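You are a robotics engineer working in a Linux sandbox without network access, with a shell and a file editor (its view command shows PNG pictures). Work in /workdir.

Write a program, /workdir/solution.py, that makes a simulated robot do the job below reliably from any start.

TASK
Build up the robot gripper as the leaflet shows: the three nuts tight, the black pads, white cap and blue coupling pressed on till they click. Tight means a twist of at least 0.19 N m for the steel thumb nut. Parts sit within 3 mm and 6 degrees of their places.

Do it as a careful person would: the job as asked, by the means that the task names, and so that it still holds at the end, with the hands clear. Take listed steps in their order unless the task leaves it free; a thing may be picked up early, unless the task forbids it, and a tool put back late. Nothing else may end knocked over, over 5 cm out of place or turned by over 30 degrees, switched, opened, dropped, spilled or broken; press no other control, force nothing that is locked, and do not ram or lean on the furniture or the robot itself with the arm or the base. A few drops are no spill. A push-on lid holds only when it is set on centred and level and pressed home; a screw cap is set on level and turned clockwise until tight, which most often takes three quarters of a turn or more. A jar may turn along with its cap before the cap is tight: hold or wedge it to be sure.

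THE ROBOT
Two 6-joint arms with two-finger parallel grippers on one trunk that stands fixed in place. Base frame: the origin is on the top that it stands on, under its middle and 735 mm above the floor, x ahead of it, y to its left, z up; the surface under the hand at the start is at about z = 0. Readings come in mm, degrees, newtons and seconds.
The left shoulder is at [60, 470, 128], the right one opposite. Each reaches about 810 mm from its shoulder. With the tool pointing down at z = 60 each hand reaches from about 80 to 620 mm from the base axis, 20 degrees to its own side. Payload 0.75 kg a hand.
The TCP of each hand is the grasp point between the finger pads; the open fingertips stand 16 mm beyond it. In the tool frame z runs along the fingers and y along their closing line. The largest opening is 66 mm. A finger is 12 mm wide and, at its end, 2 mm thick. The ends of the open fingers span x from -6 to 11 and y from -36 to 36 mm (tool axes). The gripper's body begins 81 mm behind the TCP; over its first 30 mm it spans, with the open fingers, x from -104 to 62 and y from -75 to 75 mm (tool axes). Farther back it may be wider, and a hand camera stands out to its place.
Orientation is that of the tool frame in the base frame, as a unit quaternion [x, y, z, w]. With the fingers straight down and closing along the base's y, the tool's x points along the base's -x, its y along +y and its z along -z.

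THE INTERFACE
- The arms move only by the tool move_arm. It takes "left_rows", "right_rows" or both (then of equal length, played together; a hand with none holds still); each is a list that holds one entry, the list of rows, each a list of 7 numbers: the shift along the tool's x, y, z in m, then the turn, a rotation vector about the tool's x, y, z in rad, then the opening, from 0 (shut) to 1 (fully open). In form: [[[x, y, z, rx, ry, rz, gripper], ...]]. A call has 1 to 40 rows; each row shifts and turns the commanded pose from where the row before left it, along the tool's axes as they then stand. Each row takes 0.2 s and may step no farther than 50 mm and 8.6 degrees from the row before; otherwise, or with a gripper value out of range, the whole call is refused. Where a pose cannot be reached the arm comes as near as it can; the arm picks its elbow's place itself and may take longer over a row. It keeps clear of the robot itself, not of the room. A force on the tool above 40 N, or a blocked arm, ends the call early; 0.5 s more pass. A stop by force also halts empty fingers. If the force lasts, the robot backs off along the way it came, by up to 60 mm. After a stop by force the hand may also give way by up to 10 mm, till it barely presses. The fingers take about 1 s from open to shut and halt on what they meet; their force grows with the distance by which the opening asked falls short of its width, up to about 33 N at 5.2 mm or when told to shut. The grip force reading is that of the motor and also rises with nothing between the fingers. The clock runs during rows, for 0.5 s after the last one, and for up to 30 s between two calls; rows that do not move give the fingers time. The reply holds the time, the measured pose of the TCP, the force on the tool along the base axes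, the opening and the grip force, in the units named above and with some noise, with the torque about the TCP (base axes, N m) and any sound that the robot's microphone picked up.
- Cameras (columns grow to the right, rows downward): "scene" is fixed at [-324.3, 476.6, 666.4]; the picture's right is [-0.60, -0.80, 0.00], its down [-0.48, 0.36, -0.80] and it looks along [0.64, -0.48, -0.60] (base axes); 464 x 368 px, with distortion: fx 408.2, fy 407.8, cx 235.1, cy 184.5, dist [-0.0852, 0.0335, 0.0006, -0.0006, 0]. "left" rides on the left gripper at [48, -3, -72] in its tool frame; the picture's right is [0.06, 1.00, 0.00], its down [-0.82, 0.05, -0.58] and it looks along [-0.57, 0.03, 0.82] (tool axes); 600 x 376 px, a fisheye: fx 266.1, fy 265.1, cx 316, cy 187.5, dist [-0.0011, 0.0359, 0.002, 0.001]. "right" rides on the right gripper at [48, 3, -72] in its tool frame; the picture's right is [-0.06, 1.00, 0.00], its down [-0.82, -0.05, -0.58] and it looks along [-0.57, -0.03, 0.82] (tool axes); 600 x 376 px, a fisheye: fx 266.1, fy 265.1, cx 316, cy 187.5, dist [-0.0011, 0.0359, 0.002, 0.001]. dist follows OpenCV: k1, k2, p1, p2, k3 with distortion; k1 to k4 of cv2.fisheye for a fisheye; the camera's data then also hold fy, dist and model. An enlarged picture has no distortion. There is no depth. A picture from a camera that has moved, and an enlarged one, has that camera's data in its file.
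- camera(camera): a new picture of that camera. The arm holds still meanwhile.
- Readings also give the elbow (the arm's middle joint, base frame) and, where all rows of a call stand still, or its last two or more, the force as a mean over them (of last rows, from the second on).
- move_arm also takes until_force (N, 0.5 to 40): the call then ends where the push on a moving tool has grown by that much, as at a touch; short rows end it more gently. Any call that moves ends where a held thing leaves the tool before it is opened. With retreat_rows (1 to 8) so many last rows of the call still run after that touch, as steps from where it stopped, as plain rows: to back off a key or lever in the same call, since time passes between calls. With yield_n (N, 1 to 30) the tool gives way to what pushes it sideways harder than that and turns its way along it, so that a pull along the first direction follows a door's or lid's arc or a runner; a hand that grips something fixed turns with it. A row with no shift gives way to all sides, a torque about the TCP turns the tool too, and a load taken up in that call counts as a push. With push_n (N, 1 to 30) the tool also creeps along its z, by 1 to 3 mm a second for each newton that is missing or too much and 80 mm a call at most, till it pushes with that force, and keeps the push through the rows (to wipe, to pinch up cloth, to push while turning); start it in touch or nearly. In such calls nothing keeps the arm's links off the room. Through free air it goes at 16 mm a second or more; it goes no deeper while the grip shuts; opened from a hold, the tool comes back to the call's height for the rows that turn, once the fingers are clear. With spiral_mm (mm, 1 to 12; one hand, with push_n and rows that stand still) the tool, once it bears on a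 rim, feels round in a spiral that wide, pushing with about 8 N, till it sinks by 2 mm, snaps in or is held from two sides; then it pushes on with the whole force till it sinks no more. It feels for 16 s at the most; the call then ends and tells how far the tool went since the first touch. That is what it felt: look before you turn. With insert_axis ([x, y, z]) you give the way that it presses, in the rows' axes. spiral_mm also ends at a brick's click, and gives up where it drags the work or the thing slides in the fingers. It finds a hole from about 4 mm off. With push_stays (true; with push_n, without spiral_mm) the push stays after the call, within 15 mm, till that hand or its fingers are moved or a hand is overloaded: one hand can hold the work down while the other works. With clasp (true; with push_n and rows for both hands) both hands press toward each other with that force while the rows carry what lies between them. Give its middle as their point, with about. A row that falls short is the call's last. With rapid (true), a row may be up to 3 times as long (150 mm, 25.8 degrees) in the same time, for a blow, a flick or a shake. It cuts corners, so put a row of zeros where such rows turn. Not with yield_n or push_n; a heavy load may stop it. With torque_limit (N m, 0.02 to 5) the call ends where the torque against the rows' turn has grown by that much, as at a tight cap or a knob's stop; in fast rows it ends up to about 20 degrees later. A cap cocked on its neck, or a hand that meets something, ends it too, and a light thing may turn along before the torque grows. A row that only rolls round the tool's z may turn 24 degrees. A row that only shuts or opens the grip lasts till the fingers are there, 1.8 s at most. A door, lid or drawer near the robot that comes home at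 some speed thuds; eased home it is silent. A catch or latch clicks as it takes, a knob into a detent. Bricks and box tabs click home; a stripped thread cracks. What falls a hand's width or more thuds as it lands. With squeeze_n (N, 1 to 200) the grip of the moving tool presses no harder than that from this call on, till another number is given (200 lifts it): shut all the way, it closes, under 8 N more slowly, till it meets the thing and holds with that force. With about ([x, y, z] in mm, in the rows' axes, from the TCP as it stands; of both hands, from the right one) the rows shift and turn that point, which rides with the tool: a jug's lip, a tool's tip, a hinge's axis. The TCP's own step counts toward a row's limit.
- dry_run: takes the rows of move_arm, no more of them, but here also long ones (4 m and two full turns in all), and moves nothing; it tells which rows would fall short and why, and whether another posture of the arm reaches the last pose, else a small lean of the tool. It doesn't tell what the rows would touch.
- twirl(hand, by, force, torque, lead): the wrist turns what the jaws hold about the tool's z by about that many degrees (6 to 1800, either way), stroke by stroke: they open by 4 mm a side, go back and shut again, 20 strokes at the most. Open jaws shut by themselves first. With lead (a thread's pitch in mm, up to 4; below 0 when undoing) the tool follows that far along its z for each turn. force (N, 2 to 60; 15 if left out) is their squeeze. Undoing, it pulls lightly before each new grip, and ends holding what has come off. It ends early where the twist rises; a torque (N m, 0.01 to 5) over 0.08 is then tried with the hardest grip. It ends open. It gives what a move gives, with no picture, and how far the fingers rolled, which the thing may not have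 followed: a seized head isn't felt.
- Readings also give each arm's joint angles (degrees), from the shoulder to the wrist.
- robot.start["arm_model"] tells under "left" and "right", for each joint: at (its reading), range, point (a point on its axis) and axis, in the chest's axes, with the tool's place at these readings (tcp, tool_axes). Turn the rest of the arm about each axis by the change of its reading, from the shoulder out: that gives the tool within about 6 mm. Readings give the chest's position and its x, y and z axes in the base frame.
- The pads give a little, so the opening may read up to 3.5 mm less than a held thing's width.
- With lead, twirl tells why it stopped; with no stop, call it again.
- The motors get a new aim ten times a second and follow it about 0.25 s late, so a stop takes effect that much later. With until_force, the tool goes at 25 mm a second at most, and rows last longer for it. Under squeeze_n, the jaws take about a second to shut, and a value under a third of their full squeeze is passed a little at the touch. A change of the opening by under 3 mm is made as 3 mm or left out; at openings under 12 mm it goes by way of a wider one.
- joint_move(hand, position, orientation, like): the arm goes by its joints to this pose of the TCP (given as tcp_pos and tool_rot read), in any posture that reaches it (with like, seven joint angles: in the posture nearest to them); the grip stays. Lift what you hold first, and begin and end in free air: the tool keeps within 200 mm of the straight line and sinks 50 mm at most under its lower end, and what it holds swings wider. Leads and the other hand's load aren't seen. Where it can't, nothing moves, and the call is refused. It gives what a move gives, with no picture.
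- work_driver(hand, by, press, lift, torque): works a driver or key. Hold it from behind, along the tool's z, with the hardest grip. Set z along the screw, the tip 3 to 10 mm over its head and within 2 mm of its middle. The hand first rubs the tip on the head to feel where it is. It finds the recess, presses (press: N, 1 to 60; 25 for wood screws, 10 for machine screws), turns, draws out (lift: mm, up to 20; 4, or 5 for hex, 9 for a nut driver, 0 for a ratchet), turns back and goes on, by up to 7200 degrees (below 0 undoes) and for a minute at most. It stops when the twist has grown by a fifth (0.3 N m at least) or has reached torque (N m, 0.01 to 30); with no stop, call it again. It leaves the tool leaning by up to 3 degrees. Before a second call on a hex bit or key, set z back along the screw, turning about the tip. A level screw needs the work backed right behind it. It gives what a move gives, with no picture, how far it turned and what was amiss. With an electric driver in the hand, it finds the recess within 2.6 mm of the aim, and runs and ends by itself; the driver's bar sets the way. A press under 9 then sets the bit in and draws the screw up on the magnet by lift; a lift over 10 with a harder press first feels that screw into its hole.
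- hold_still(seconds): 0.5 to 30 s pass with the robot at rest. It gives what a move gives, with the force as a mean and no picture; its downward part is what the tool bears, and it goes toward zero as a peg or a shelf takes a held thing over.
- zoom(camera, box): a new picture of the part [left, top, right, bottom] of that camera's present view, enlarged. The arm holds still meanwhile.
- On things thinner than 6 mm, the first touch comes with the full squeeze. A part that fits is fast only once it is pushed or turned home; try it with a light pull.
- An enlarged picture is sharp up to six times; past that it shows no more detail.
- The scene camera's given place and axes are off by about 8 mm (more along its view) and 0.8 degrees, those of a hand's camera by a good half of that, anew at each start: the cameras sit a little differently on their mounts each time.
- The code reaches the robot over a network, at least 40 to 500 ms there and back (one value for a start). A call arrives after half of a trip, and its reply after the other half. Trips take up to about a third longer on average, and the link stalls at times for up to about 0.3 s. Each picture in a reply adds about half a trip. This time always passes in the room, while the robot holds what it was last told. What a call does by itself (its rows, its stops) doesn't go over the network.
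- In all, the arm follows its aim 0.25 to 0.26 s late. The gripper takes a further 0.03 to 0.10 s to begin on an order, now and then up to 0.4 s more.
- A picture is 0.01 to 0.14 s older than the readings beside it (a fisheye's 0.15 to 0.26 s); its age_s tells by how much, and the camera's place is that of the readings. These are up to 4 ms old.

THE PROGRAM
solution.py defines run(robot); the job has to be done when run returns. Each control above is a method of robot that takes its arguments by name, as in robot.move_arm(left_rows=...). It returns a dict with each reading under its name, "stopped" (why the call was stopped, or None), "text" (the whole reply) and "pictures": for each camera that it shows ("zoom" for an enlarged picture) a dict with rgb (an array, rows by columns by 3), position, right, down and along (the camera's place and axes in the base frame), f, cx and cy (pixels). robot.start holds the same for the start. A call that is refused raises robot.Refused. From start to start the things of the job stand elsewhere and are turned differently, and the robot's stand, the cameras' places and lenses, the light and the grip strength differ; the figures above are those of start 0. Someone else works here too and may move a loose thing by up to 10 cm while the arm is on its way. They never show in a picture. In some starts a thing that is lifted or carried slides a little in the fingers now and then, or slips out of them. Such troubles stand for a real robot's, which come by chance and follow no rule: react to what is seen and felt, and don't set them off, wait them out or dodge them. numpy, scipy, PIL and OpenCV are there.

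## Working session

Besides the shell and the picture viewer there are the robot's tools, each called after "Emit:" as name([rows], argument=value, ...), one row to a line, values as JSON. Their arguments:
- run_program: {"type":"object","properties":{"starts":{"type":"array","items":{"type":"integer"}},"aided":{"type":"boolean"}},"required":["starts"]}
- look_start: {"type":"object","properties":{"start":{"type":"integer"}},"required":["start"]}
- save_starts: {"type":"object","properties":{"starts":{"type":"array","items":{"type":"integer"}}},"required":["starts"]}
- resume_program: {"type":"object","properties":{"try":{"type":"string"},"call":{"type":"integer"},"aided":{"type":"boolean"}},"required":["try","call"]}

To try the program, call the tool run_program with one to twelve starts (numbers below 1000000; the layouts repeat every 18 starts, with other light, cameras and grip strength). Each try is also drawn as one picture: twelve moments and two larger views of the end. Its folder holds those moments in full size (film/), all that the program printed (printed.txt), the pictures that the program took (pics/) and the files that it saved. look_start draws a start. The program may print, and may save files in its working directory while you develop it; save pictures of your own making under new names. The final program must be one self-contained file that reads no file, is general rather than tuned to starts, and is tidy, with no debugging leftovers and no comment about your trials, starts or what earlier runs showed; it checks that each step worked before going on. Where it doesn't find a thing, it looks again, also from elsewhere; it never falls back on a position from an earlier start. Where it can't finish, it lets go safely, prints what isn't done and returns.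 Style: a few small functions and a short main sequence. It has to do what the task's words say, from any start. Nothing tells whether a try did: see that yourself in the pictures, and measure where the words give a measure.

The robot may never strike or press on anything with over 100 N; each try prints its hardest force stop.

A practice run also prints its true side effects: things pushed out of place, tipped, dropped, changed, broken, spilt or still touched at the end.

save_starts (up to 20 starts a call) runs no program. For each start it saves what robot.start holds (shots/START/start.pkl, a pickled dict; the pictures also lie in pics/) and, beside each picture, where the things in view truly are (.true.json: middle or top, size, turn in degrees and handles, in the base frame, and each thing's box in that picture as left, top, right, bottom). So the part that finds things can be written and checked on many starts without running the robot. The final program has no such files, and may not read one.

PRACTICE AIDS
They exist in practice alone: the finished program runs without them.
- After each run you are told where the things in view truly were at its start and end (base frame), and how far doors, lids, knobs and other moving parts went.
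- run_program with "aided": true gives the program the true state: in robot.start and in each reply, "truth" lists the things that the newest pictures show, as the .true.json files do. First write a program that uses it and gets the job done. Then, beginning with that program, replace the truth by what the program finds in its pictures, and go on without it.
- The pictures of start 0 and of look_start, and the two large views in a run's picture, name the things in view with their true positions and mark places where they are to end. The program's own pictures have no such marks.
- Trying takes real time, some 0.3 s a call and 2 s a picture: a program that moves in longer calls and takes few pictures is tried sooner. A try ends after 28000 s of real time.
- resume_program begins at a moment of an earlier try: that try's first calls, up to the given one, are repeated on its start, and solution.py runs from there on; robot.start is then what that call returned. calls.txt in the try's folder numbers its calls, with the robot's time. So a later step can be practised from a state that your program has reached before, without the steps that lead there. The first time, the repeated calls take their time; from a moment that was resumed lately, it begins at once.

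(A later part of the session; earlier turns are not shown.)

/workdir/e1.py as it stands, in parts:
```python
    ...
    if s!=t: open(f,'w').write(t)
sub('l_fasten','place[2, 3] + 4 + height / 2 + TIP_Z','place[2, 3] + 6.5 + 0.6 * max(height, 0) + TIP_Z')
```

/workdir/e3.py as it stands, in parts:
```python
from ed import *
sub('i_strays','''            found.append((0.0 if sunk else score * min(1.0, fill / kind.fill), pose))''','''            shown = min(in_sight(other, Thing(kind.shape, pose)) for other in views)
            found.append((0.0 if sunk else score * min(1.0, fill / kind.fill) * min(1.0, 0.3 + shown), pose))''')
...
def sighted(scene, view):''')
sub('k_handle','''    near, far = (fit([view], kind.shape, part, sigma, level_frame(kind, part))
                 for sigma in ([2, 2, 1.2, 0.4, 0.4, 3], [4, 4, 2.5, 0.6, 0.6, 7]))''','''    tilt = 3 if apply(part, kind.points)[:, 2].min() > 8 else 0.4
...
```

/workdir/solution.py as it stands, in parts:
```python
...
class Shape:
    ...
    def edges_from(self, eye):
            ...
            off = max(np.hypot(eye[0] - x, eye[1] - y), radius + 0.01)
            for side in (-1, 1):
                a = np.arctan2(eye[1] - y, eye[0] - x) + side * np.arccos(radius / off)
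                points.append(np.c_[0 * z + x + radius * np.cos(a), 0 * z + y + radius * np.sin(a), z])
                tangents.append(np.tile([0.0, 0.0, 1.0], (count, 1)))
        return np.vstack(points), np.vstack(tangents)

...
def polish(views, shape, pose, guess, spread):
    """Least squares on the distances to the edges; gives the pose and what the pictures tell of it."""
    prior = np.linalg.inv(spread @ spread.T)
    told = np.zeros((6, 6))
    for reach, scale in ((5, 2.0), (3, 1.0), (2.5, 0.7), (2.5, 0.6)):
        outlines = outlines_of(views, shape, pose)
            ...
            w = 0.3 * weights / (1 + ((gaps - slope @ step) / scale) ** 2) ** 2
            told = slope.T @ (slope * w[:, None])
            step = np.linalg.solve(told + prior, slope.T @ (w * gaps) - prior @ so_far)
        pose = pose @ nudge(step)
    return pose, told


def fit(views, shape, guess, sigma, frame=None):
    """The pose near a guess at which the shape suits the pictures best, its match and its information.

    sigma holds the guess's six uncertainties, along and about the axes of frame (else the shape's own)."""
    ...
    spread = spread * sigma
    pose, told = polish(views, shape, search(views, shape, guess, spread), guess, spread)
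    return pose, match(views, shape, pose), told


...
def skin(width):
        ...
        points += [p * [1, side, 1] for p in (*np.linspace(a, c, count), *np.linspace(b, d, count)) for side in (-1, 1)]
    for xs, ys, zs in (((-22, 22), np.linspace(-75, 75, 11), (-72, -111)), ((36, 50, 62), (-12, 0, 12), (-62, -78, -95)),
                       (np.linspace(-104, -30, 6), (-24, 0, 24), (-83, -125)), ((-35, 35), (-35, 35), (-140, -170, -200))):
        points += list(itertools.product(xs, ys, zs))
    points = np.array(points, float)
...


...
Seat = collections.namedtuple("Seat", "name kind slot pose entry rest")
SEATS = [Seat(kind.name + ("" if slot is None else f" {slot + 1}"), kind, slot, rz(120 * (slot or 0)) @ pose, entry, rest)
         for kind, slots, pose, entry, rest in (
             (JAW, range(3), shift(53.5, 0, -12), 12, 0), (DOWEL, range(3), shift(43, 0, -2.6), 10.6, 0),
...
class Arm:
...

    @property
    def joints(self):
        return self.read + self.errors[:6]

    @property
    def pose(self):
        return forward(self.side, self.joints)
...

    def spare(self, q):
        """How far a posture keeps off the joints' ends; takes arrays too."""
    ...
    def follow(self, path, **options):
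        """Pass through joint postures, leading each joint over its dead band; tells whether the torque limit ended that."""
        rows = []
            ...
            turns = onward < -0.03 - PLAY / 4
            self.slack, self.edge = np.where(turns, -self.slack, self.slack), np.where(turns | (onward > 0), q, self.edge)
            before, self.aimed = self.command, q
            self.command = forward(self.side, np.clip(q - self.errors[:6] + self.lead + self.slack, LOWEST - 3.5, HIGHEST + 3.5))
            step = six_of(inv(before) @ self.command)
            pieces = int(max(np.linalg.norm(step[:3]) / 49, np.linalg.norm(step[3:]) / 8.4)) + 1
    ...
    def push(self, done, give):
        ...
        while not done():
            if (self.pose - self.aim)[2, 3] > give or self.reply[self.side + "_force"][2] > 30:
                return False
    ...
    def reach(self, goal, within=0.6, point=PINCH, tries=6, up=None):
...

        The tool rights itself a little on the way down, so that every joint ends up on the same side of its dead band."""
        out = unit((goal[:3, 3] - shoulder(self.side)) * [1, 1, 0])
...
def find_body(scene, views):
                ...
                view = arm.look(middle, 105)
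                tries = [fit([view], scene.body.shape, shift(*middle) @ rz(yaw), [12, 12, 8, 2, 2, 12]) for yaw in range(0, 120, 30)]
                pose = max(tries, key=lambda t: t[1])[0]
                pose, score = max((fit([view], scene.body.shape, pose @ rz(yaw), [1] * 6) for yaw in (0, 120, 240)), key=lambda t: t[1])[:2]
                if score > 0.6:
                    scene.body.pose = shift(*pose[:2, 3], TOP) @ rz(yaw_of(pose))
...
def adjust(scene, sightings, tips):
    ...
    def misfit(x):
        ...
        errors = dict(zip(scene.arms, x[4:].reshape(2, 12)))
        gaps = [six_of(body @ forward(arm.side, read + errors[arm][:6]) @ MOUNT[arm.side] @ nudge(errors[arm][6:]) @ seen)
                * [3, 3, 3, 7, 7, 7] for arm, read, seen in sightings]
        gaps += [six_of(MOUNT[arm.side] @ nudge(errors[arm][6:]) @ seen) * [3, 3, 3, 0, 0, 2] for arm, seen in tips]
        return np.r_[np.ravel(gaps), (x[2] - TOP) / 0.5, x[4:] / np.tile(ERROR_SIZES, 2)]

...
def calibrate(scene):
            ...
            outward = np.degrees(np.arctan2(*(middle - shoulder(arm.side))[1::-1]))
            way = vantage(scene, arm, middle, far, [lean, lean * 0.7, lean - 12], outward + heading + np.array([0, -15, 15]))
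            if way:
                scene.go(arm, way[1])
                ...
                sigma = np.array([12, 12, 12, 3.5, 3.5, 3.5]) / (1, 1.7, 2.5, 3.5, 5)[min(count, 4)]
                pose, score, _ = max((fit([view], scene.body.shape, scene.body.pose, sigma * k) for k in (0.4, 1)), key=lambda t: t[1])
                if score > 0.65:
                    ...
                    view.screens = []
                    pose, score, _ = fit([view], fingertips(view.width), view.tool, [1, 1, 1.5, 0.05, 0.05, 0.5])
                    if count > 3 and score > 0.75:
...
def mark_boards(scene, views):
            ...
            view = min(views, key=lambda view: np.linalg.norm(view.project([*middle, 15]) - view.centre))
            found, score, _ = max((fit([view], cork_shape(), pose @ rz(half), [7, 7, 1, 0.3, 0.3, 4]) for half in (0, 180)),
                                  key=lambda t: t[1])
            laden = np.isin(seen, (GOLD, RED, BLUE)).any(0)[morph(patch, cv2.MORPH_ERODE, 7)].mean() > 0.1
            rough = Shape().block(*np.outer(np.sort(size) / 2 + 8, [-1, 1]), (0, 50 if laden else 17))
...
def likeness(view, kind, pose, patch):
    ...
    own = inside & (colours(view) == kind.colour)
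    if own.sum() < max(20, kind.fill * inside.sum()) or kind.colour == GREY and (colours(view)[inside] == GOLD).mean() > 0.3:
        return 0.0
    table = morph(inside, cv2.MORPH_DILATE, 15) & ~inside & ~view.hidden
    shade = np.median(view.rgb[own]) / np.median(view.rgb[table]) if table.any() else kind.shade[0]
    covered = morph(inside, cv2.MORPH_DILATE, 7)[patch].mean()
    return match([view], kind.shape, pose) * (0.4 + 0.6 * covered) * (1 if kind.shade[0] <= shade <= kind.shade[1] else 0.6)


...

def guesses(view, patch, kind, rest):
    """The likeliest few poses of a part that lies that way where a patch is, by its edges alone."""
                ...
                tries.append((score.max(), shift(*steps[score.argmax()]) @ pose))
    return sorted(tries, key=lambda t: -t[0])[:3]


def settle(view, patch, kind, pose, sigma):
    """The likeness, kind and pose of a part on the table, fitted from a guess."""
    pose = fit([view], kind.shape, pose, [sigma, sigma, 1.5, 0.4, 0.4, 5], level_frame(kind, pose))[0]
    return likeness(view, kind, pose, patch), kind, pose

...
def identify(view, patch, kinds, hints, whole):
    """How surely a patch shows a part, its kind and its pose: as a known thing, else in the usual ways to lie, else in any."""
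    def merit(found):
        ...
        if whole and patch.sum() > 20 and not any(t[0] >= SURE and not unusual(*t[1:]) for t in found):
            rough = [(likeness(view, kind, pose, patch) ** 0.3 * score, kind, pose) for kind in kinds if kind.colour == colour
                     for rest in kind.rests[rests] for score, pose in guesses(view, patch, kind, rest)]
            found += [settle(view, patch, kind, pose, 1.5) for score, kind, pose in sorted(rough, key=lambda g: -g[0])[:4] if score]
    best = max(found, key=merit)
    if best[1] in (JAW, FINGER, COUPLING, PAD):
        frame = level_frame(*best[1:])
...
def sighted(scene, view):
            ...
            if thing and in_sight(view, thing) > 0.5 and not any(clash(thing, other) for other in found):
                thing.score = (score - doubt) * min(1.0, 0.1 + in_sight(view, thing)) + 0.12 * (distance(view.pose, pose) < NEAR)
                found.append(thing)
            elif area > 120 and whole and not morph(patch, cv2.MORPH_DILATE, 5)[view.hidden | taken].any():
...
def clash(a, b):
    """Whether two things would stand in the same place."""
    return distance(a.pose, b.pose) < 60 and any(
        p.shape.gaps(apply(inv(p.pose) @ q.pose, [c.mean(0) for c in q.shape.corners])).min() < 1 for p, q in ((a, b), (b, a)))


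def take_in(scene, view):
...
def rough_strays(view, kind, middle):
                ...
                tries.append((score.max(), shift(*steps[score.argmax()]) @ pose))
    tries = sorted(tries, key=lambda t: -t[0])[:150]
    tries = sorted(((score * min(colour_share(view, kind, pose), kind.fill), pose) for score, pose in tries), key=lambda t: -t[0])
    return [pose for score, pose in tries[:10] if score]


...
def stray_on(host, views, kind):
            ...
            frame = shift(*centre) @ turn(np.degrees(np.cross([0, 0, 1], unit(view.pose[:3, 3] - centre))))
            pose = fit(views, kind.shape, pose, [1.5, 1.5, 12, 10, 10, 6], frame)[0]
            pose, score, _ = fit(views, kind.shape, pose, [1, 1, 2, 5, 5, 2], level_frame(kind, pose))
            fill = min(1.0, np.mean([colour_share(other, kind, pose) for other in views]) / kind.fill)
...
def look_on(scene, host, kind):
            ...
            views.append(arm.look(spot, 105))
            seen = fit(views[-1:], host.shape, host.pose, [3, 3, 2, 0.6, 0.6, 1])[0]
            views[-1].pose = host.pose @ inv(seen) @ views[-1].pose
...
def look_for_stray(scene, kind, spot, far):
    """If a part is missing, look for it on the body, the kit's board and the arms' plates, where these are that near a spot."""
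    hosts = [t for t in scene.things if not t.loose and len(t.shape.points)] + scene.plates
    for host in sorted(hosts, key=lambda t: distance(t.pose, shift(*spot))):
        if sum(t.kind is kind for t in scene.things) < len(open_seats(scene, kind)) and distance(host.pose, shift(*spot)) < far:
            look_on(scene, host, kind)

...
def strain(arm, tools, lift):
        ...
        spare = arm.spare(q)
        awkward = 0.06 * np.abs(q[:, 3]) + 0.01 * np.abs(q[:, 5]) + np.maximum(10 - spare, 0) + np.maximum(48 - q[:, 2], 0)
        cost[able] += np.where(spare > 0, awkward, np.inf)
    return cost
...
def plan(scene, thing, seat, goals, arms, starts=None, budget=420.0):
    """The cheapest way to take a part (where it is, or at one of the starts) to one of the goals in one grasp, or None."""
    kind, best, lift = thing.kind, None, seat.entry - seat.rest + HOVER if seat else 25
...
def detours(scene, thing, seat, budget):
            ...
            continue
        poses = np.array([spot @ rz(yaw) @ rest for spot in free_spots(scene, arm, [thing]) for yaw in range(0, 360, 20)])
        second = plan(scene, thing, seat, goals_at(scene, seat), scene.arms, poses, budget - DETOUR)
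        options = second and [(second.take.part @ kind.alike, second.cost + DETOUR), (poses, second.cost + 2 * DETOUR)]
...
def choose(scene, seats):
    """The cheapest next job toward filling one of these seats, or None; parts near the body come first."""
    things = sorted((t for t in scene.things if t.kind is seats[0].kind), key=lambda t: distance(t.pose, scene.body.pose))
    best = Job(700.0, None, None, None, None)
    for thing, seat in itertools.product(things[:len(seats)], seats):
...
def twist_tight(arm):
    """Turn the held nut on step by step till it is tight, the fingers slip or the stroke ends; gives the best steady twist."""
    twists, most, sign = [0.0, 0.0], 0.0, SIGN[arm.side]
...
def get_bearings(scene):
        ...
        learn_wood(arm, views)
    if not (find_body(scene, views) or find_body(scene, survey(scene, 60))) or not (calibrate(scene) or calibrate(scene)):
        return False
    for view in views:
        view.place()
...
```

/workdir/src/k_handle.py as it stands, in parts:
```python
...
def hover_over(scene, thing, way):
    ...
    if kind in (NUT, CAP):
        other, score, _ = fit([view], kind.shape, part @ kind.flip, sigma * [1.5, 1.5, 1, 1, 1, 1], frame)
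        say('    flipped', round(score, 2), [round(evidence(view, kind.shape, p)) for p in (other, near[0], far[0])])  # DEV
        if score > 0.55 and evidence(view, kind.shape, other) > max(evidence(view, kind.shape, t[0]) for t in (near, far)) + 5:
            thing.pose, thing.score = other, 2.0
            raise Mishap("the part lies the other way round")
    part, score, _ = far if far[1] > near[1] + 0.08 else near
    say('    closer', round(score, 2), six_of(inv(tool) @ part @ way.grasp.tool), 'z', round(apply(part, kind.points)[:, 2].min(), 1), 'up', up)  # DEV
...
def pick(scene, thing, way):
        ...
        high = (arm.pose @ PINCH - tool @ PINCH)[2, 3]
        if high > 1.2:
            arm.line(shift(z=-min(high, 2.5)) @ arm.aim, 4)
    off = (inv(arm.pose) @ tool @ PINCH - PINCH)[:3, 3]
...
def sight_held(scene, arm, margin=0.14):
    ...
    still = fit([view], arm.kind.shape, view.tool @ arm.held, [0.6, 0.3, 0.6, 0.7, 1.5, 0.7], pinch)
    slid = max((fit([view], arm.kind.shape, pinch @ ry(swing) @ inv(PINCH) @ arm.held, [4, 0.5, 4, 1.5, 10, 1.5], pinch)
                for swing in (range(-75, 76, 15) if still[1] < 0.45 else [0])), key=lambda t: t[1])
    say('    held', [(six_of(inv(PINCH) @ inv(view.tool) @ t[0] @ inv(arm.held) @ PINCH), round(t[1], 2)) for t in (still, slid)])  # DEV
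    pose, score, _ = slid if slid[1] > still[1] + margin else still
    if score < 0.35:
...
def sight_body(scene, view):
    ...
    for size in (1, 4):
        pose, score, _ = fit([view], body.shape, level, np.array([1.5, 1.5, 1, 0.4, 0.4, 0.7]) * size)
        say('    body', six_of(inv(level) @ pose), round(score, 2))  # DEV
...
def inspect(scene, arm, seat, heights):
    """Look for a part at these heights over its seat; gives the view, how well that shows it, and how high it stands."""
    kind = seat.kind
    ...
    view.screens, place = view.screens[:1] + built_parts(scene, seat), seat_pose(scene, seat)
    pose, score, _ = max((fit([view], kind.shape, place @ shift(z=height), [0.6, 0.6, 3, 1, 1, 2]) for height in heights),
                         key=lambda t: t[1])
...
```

```bash
cd /workdir && cat > p1.py <<'EOF'
from ed import *
# ---- fits
sub('c_vision','''    """Least squares on the distances to the edges; gives the pose and what the pictures tell of it."""
    prior = np.linalg.inv(spread @ spread.T)
    told = np.zeros((6, 6))
''','''    """The pose that least squares on the distances to the edges give."""
    prior = np.linalg.inv(spread @ spread.T)
''')
sub('c_vision','''            told = slope.T @ (slope * w[:, None])
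            step = np.linalg.solve(told + prior, slope.T @ (w * gaps) - prior @ so_far)
        pose = pose @ nudge(step)
    return pose, told
''','''            step = np.linalg.solve(slope.T @ (slope * w[:, None]) + prior, slope.T @ (w * gaps) - prior @ so_far)
        pose = pose @ nudge(step)
    return pose
''')
sub('c_vision','''def fit(views, shape, guess, sigma, frame=None):
    """The pose near a guess at which the shape suits the pictures best, its match and its information.
''','''Fit = collections.namedtuple("Fit", "pose score")


def fit(views, shape, guess, sigma, frame=None):
    """The pose near a guess at which the shape suits the pictures best, and its match.
''')
sub('c_vision','''    pose, told = polish(views, shape, search(views, shape, guess, spread), guess, spread)
    return pose, match(views, shape, pose), told
''','''    pose = polish(views, shape, search(views, shape, guess, spread), guess, spread)
    return Fit(pose, match(views, shape, pose))


def best_of(fits):
    return max(fits, key=lambda found: found.score)
''')
sub('h_calib','''                tries = [fit([view], scene.body.shape, shift(*middle) @ rz(yaw), [12, 12, 8, 2, 2, 12]) for yaw in range(0, 120, 30)]
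                pose = max(tries, key=lambda t: t[1])[0]
                pose, score = max((fit([view], scene.body.shape, pose @ rz(yaw), [1] * 6) for yaw in (0, 120, 240)), key=lambda t: t[1])[:2]
''','''                rough = best_of(fit([view], BODY, shift(*middle) @ rz(yaw), [12, 12, 8, 2, 2, 12])
                                for yaw in range(0, 120, 30))
                pose, score = best_of(fit([view], BODY, rough.pose @ rz(yaw), [1] * 6) for yaw in (0, 120, 240))
''')
sub('h_calib','''        gaps = [six_of(body @ forward(arm.side, read + errors[arm][:6]) @ MOUNT[arm.side] @ nudge(errors[arm][6:]) @ seen)
                * [3, 3, 3, 7, 7, 7] for arm, read, seen in sightings]
        gaps += [six_of(MOUNT[arm.side] @ nudge(errors[arm][6:]) @ seen) * [3, 3, 3, 0, 0, 2] for arm, seen in tips]
''','''        mounts = {arm: MOUNT[arm.side] @ nudge(errors[arm][6:]) for arm in scene.arms}
        gaps = [six_of(body @ forward(arm.side, read + errors[arm][:6]) @ mounts[arm] @ seen) * [3, 3, 3, 7, 7, 7]
                for arm, read, seen in sightings]
        gaps += [six_of(mounts[arm] @ seen) * [3, 3, 3, 0, 0, 2] for arm, seen in tips]
''')
sub('h_calib','''            way = vantage(scene, arm, middle, far, [lean, lean * 0.7, lean - 12], outward + heading + np.array([0, -15, 15]))
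''','''            yaws = outward + heading + np.array([0, -15, 15])
            way = vantage(scene, arm, middle, far, [lean, lean * 0.7, lean - 12], yaws)
''')
sub('h_calib','''pose, score, _ = max((fit([view], scene.body.shape, scene.body.pose, sigma * k) for k in (0.4, 1)), key=lambda t: t[1])''',
 '''pose, score = best_of(fit([view], BODY, scene.body.pose, sigma * k) for k in (0.4, 1))''')
sub('h_calib','pose, score, _ = fit([view], fingertips','pose, score = fit([view], fingertips')
sub('i_find','''            found, score, _ = max((fit([view], cork_shape(), pose @ rz(half), [7, 7, 1, 0.3, 0.3, 4]) for half in (0, 180)),
                                  key=lambda t: t[1])
''','''            found, score = best_of(fit([view], cork_shape(), pose @ rz(half), [7, 7, 1, 0.3, 0.3, 4])
                                   for half in (0, 180))
''')
sub('i_find','level_frame(kind, pose))[0]\n    return likeness','level_frame(kind, pose)).pose\n    return likeness')
sub('i_strays','[1.5, 1.5, 12, 10, 10, 6], frame)[0]','[1.5, 1.5, 12, 10, 10, 6], frame).pose')
sub('i_strays','pose, score, _ = fit(views','pose, score = fit(views')
sub('i_strays','[3, 3, 2, 0.6, 0.6, 1])[0]','[3, 3, 2, 0.6, 0.6, 1]).pose')
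sub('k_handle','other, score, _ = fit(','other, score = fit(')
sub('k_handle','''        if score > 0.55 and evidence(view, kind.shape, other) > max(evidence(view, kind.shape, t[0]) for t in (near, far)) + 5:
''','''        as_thought = max(evidence(view, kind.shape, found.pose) for found in (near, far))
        if score > 0.55 and evidence(view, kind.shape, other) > as_thought + 5:
''')
sub('k_handle','part, score, _ = far if far[1] > near[1] + 0.08 else near','part, score = far if far.score > near.score + 0.08 else near')
sub('k_handle','''    slid = max((fit([view], arm.kind.shape, pinch @ ry(swing) @ inv(PINCH) @ arm.held, [4, 0.5, 4, 1.5, 10, 1.5], pinch)
                for swing in (range(-75, 76, 15) if still[1] < 0.45 else [0])), key=lambda t: t[1])
''','''    swung = [pinch @ ry(swing) @ inv(PINCH) @ arm.held for swing in (range(-75, 76, 15) if still.score < 0.45 else [0])]
    slid = best_of(fit([view], arm.kind.shape, pose, [4, 0.5, 4, 1.5, 10, 1.5], pinch) for pose in swung)
''')
sub('k_handle','pose, score, _ = slid if slid[1] > still[1] + margin else still','pose, score = slid if slid.score > still.score + margin else still')
sub('k_handle','pose, score, _ = fit([view], body.shape','pose, score = fit([view], body.shape')
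sub('k_handle','''    pose, score, _ = max((fit([view], kind.shape, place @ shift(z=height), [0.6, 0.6, 3, 1, 1, 2]) for height in heights),
                         key=lambda t: t[1])
''','''    pose, score = best_of(fit([view], kind.shape, place @ shift(z=z), [0.6, 0.6, 3, 1, 1, 2]) for z in heights)
''')
sub('k_handle','''            pose, score, _ = fit([view], other.kind.shape, scene.body.pose @ scene.built[other.name], [0.7, 0.7, 0.1, 0.1, 0.1, 2])
''','''            guess = scene.body.pose @ scene.built[other.name]
            pose, score = fit([view], other.kind.shape, guess, [0.7, 0.7, 0.1, 0.1, 0.1, 2])
''')
sub('k_handle','"""Look for a part at these heights over its seat; gives the view, how well that shows it, and how high it stands."""',
 '"""Look for a part at these heights over its seat; gives the view, how well that shows it, and its height."""')
# ---- long lines
sub('d_kin','''    for side in (-1, 1):
        far, near, rim, root = np.array([(-2.14, width / 2, 16.85), (8.47, width / 2, 16.85),
                                         (8.47, width / 2 + 1.75, 16.85), (-7.93, width / 2 + 1.85, -5.15)]) * [1, side, 1]
''','''    corners = np.array([(-2.14, 0, 16.85), (8.47, 0, 16.85), (8.47, 1.75, 16.85), (-7.93, 1.85, -5.15)])
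    for side in (-1, 1):
        far, near, rim, root = (corners + [0, width / 2, 0]) * [1, side, 1]
''')
sub('d_kin','''    for xs, ys, zs in (((-22, 22), np.linspace(-75, 75, 11), (-72, -111)), ((36, 50, 62), (-12, 0, 12), (-62, -78, -95)),
                       (np.linspace(-104, -30, 6), (-24, 0, 24), (-83, -125)), ((-35, 35), (-35, 35), (-140, -170, -200))):
''','''    for xs, ys, zs in (((-22, 22), np.linspace(-75, 75, 11), (-72, -111)),  # the fingers' rail
                       ((36, 50, 62), (-12, 0, 12), (-62, -78, -95)),  # the camera
                       (np.linspace(-104, -30, 6), (-24, 0, 24), (-83, -125)),  # the motor
                       ((-35, 35), (-35, 35), (-140, -170, -200))):  # the wrist
''')
sub('e_parts','''SEATS = [Seat(kind.name + ("" if slot is None else f" {slot + 1}"), kind, slot, rz(120 * (slot or 0)) @ pose, entry, rest)
         for kind, slots, pose, entry, rest in (''','''SEATS = [Seat(kind.name + ("" if slot is None else f" {slot + 1}"), kind, slot, rz(120 * (slot or 0)) @ pose, *heights)
         for kind, slots, pose, *heights in (''')
sub('f_arm','"""Pass through joint postures, leading each joint over its dead band; tells whether the torque limit ended that."""',
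 '"""Pass through postures, leading each joint over its dead band; tells whether a torque limit ended that."""')
sub('f_arm','''            self.slack, self.edge = np.where(turns, -self.slack, self.slack), np.where(turns | (onward > 0), q, self.edge)
            before, self.aimed = self.command, q
            self.command = forward(self.side, np.clip(q - self.errors[:6] + self.lead + self.slack, LOWEST - 3.5, HIGHEST + 3.5))
''','''            self.slack = np.where(turns, -self.slack, self.slack)
            self.edge = np.where(turns | (onward > 0), q, self.edge)
            asked = np.clip(q - self.errors[:6] + self.lead + self.slack, LOWEST - 3.5, HIGHEST + 3.5)
            before, self.aimed, self.command = self.command, q, forward(self.side, asked)
''')
sub('f_arm','The tool rights itself a little on the way down, so that every joint ends up on the same side of its dead band."""',
 'The tool rights itself a little on the way, so that each joint ends on the same side of its dead band."""')
sub('f_arm','''    def spare(self, q):''','''    @property
    def pressure(self):
        """How hard the tool pushes down."""
        return self.reply[self.side + "_force"][2]

    def spare(self, q):''')
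sub('f_arm','or self.reply[self.side + "_force"][2] > 30:','or self.pressure > 30:')
sub('k_handle','        if high > 1.2:\n','        if high > 1.2 and arm.pressure < 18:\n')
sub('i_find','''    if own.sum() < max(20, kind.fill * inside.sum()) or kind.colour == GREY and (colours(view)[inside] == GOLD).mean() > 0.3:
        return 0.0
''','''    if own.sum() < max(20, kind.fill * inside.sum()):
        return 0.0
    if kind.colour == GREY and (colours(view)[inside] == GOLD).mean() > 0.3:
        return 0.0
''')
sub('i_find','''    return match([view], kind.shape, pose) * (0.4 + 0.6 * covered) * (1 if kind.shade[0] <= shade <= kind.shade[1] else 0.6)
''','''    shaded = 1 if kind.shade[0] <= shade <= kind.shade[1] else 0.6
    return match([view], kind.shape, pose) * (0.4 + 0.6 * covered) * shaded
''')
sub('i_find','"""How surely a patch shows a part, its kind and its pose: as a known thing, else in the usual ways to lie, else in any."""',
 '"""How surely a patch shows a part, its kind and its pose: as a known thing, else lying as usual, else anyhow."""')
sub('i_find','''            rough = [(likeness(view, kind, pose, patch) ** 0.3 * score, kind, pose) for kind in kinds if kind.colour == colour
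                     for rest in kind.rests[rests] for score, pose in guesses(view, patch, kind, rest)]
            found += [settle(view, patch, kind, pose, 1.5) for score, kind, pose in sorted(rough, key=lambda g: -g[0])[:4] if score]
''','''            rough = [(likeness(view, kind, pose, patch) ** 0.3 * score, kind, pose)
                     for kind in kinds if kind.colour == colour
                     for rest in kind.rests[rests] for score, pose in guesses(view, patch, kind, rest)]
            found += [settle(view, patch, kind, pose, 1.5) for score, kind, pose in leading(rough, 4) if score]
''')
sub('i_find','''    return sorted(tries, key=lambda t: -t[0])[:3]
''','''    return leading(tries, 3)
''')
sub('i_find','''def guesses(view''','''def leading(scored, count):
    """So many of these tuples as begin with the highest scores."""
    return sorted(scored, key=lambda t: -t[0])[:count]


def guesses(view''')
sub('i_find','''                thing.score = (score - doubt) * min(1.0, 0.1 + in_sight(view, thing)) + 0.12 * (distance(view.pose, pose) < NEAR)
''','''                close = distance(view.pose, pose) < NEAR
                thing.score = (score - doubt) * min(1.0, 0.1 + in_sight(view, thing)) + 0.12 * close
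''')
sub('i_find','''    return distance(a.pose, b.pose) < 60 and any(
        p.shape.gaps(apply(inv(p.pose) @ q.pose, [c.mean(0) for c in q.shape.corners])).min() < 1 for p, q in ((a, b), (b, a)))
''','''    return distance(a.pose, b.pose) < 60 and any(
        p.shape.gaps(apply(inv(p.pose) @ q.pose, [c.mean(0) for c in q.shape.corners])).min() < 1
        for p, q in ((a, b), (b, a)))
''')
sub('i_strays','''    tries = sorted(tries, key=lambda t: -t[0])[:150]
    tries = sorted(((score * min(colour_share(view, kind, pose), kind.fill), pose) for score, pose in tries), key=lambda t: -t[0])
    return [pose for score, pose in tries[:10] if score]
''','''    tries = [(score * min(colour_share(view, kind, pose), kind.fill), pose) for score, pose in leading(tries, 150)]
    return [pose for score, pose in leading(tries, 10) if score]
''')
sub('i_strays','''"""If a part is missing, look for it on the body, the kit's board and the arms' plates, where these are that near a spot."""''',
 '''"""If a part is missing, look on the body, the kit's board and the arms' plates, as far as that from a spot."""''')
sub('i_strays','''        if sum(t.kind is kind for t in scene.things) < len(open_seats(scene, kind)) and distance(host.pose, shift(*spot)) < far:
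''','''        missing = sum(t.kind is kind for t in scene.things) < len(open_seats(scene, kind))
        if missing and distance(host.pose, shift(*spot)) < far:
''')
sub('j_plan','''        awkward = 0.06 * np.abs(q[:, 3]) + 0.01 * np.abs(q[:, 5]) + np.maximum(10 - spare, 0) + np.maximum(48 - q[:, 2], 0)
''','''        twisted = 0.06 * np.abs(q[:, 3]) + 0.01 * np.abs(q[:, 5])
        awkward = twisted + np.maximum(10 - spare, 0) + np.maximum(48 - q[:, 2], 0)
''')
sub('j_plan','"""The cheapest way to take a part (where it is, or at one of the starts) to one of the goals in one grasp, or None."""',
 '"""The cheapest way to take a part (where it is, or at one of the starts) to a goal in one grasp, or None."""')
sub('j_plan','''        poses = np.array([spot @ rz(yaw) @ rest for spot in free_spots(scene, arm, [thing]) for yaw in range(0, 360, 20)])
''','''        spots = free_spots(scene, arm, [thing])
        poses = np.array([spot @ rz(yaw) @ rest for spot in spots for yaw in range(0, 360, 20)])
''')
sub('j_plan','''    things = sorted((t for t in scene.things if t.kind is seats[0].kind), key=lambda t: distance(t.pose, scene.body.pose))
''','''    things = [t for t in scene.things if t.kind is seats[0].kind]
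    things.sort(key=lambda t: distance(t.pose, scene.body.pose))
''')
sub('l_fasten','"""Turn the held nut on step by step till it is tight, the fingers slip or the stroke ends; gives the best steady twist."""',
 '"""Turn the held nut in steps till it is tight, the grip slips or the stroke ends; gives the best steady twist."""')
sub('m_main','''    if not (find_body(scene, views) or find_body(scene, survey(scene, 60))) or not (calibrate(scene) or calibrate(scene)):
        return False
''','''    found = find_body(scene, views) or find_body(scene, survey(scene, 60))
    if not (found and (calibrate(scene) or calibrate(scene))):
        return False
''')
EOF
python3 p1.py && python3 build.py && awk 'length>120' solution.py | cut -c1-160; python3 - <<'EOF'
import ast,builtins,collections
src=open('/workdir/solution.py').read()
t=ast.parse(src)
names=collections.Counter(n.id for n in ast.walk(t) if isinstance(n,ast.Name) and isinstance(n.ctx,ast.Load))
attrs=collections.Counter(n.attr for n in ast.walk(t) if isinstance(n,ast.Attribute) and isinstance(n.ctx,ast.Load))
for n in t.body:
    if isinstance(n,(ast.FunctionDef,ast.ClassDef)):
        if not names[n.name]: print('unused',n.name)
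        if isinstance(n,ast.ClassDef):
            for m in n.body:
                if isinstance(m,ast.FunctionDef) and not attrs[m.name] and m.name!='__init__': print('unused method',m.name)
    if isinstance(n,ast.Assign):
        for x in ast.walk(n.targets[0]):
            if isinstance(x,ast.Name) and not names[x.id]: print('unused const',x.id)
st={n.attr for n in ast.walk(t) if isinstance(n,ast.Attribute) and isinstance(n.ctx,ast.Store)}
print('unread attrs',[a for a in st if not attrs[a]])
# per-function unused locals/args and undefined names
glob={x.id for n in t.body if isinstance(n,ast.Assign) for x in ast.walk(n.targets[0]) if isinstance(x,ast.Name)}|{n.name for n in t.body if isinstance(n,(ast.FunctionDef,ast.ClassDef))}|{'np','cv2','collections','contextlib','functools','itertools','least_squares','ConvexHull','Rotation'}|set(dir(builtins))
fs=[n for n in t.body if isinstance(n,ast.FunctionDef)]+[m for n in t.body if isinstance(n,ast.ClassDef) for m in n.body if isinstance(m,ast.FunctionDef)]
for f in fs:
    load={n.id for n in ast.walk(f) if isinstance(n,ast.Name) and isinstance(n.ctx,ast.Load)}
    store={n.id for n in ast.walk(f) if isinstance(n,ast.Name) and isinstance(n.ctx,ast.Store)}|{n.arg for n in ast.walk(f) if isinstance(n,ast.arg)}|{n.name for n in ast.walk(f) if isinstance(n,ast.FunctionDef) and n is not f}|{n.name for n in ast.walk(f) if isinstance(n,ast.ExceptHandler) and n.name}
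    u=store-load-{'_','self'}; d=load-store-glob
    if u or d: print(f.name,'unused',u,'undefined',d)
print(len(fs),'functions; longest',sorted(((f.end_lineno-f.lineno,f.name) for f in fs),reverse=True)[:6])
EOF
grep -n "\[1\]\|\[0\]" src/k_handle.py | cut -c1-170
```

```text
unused wrap
unused run
unread attrs []
do_step unused {'mishap'} undefined set()
170 functions; longest [(26, 'sighted'), (25, 'travel'), (25, 'follow'), (25, 'find_body'), (25, 'calibrate'), (24, 'hover_over')]
18:    clear = (min(apply(part, kind.shape.corners[0])[:, 2].max() - (tool @ PINCH)[2, 3], 14) + 7) / up[2]
29:        say('    flipped', round(score, 2), [round(evidence(view, kind.shape, p)) for p in (other, near[0], far[0])])  # DEV
76:    arm.kind, arm.held = thing.kind, shift(off[0], 0, off[2]) @ inv(grasp.tool)
87:    swung = [pinch @ ry(swing) @ inv(PINCH) @ arm.held for swing in (range(-75, 76, 15) if still.score < 0.45 else [0])]
89:    say('    held', [(six_of(inv(PINCH) @ inv(view.tool) @ t[0] @ inv(arm.held) @ PINCH), round(t[1], 2)) for t in (still, slid)])  # DEV
215:    view = arm.look((seat_pose(scene, seat) @ shift(z=heights[0]) @ kind.middle)[:3, 3], 60)
216:    view.screens.append((kind.shape, seat_pose(scene, seat) @ shift(z=heights[0])))
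231:            scene.go(arm, way[1])
```

```bash
cd /workdir && cat > p2.py <<'EOF'
from ed import *
fun('a_geometry','wrap','')
sub('m_main','''            say('MISHAP', mishap)  # DEV
''','''            say('MISHAP', mishap)  # DEV
            print(f"Setback with a {kind.name}: {mishap}")
''')
EOF
python3 p2.py && grep -n "wrap" src/*.py log.py | head; python3 build.py log.py LIMIT=2100 && python3 -c "
import ast;ast.parse(open('/workdir/solution.py').read())" && sed -n 55,70p src/a_geometry.py
```

```text
def yaw_of(pose):
    return np.degrees(np.arctan2(pose[1, 0], pose[0, 0]))


def angle_between(a, b):
    return np.degrees(np.arccos(np.clip(unit(a) @ unit(b), -1, 1)))


def distance(a, b):
    return np.linalg.norm(a[:3, 3] - b[:3, 3])
```

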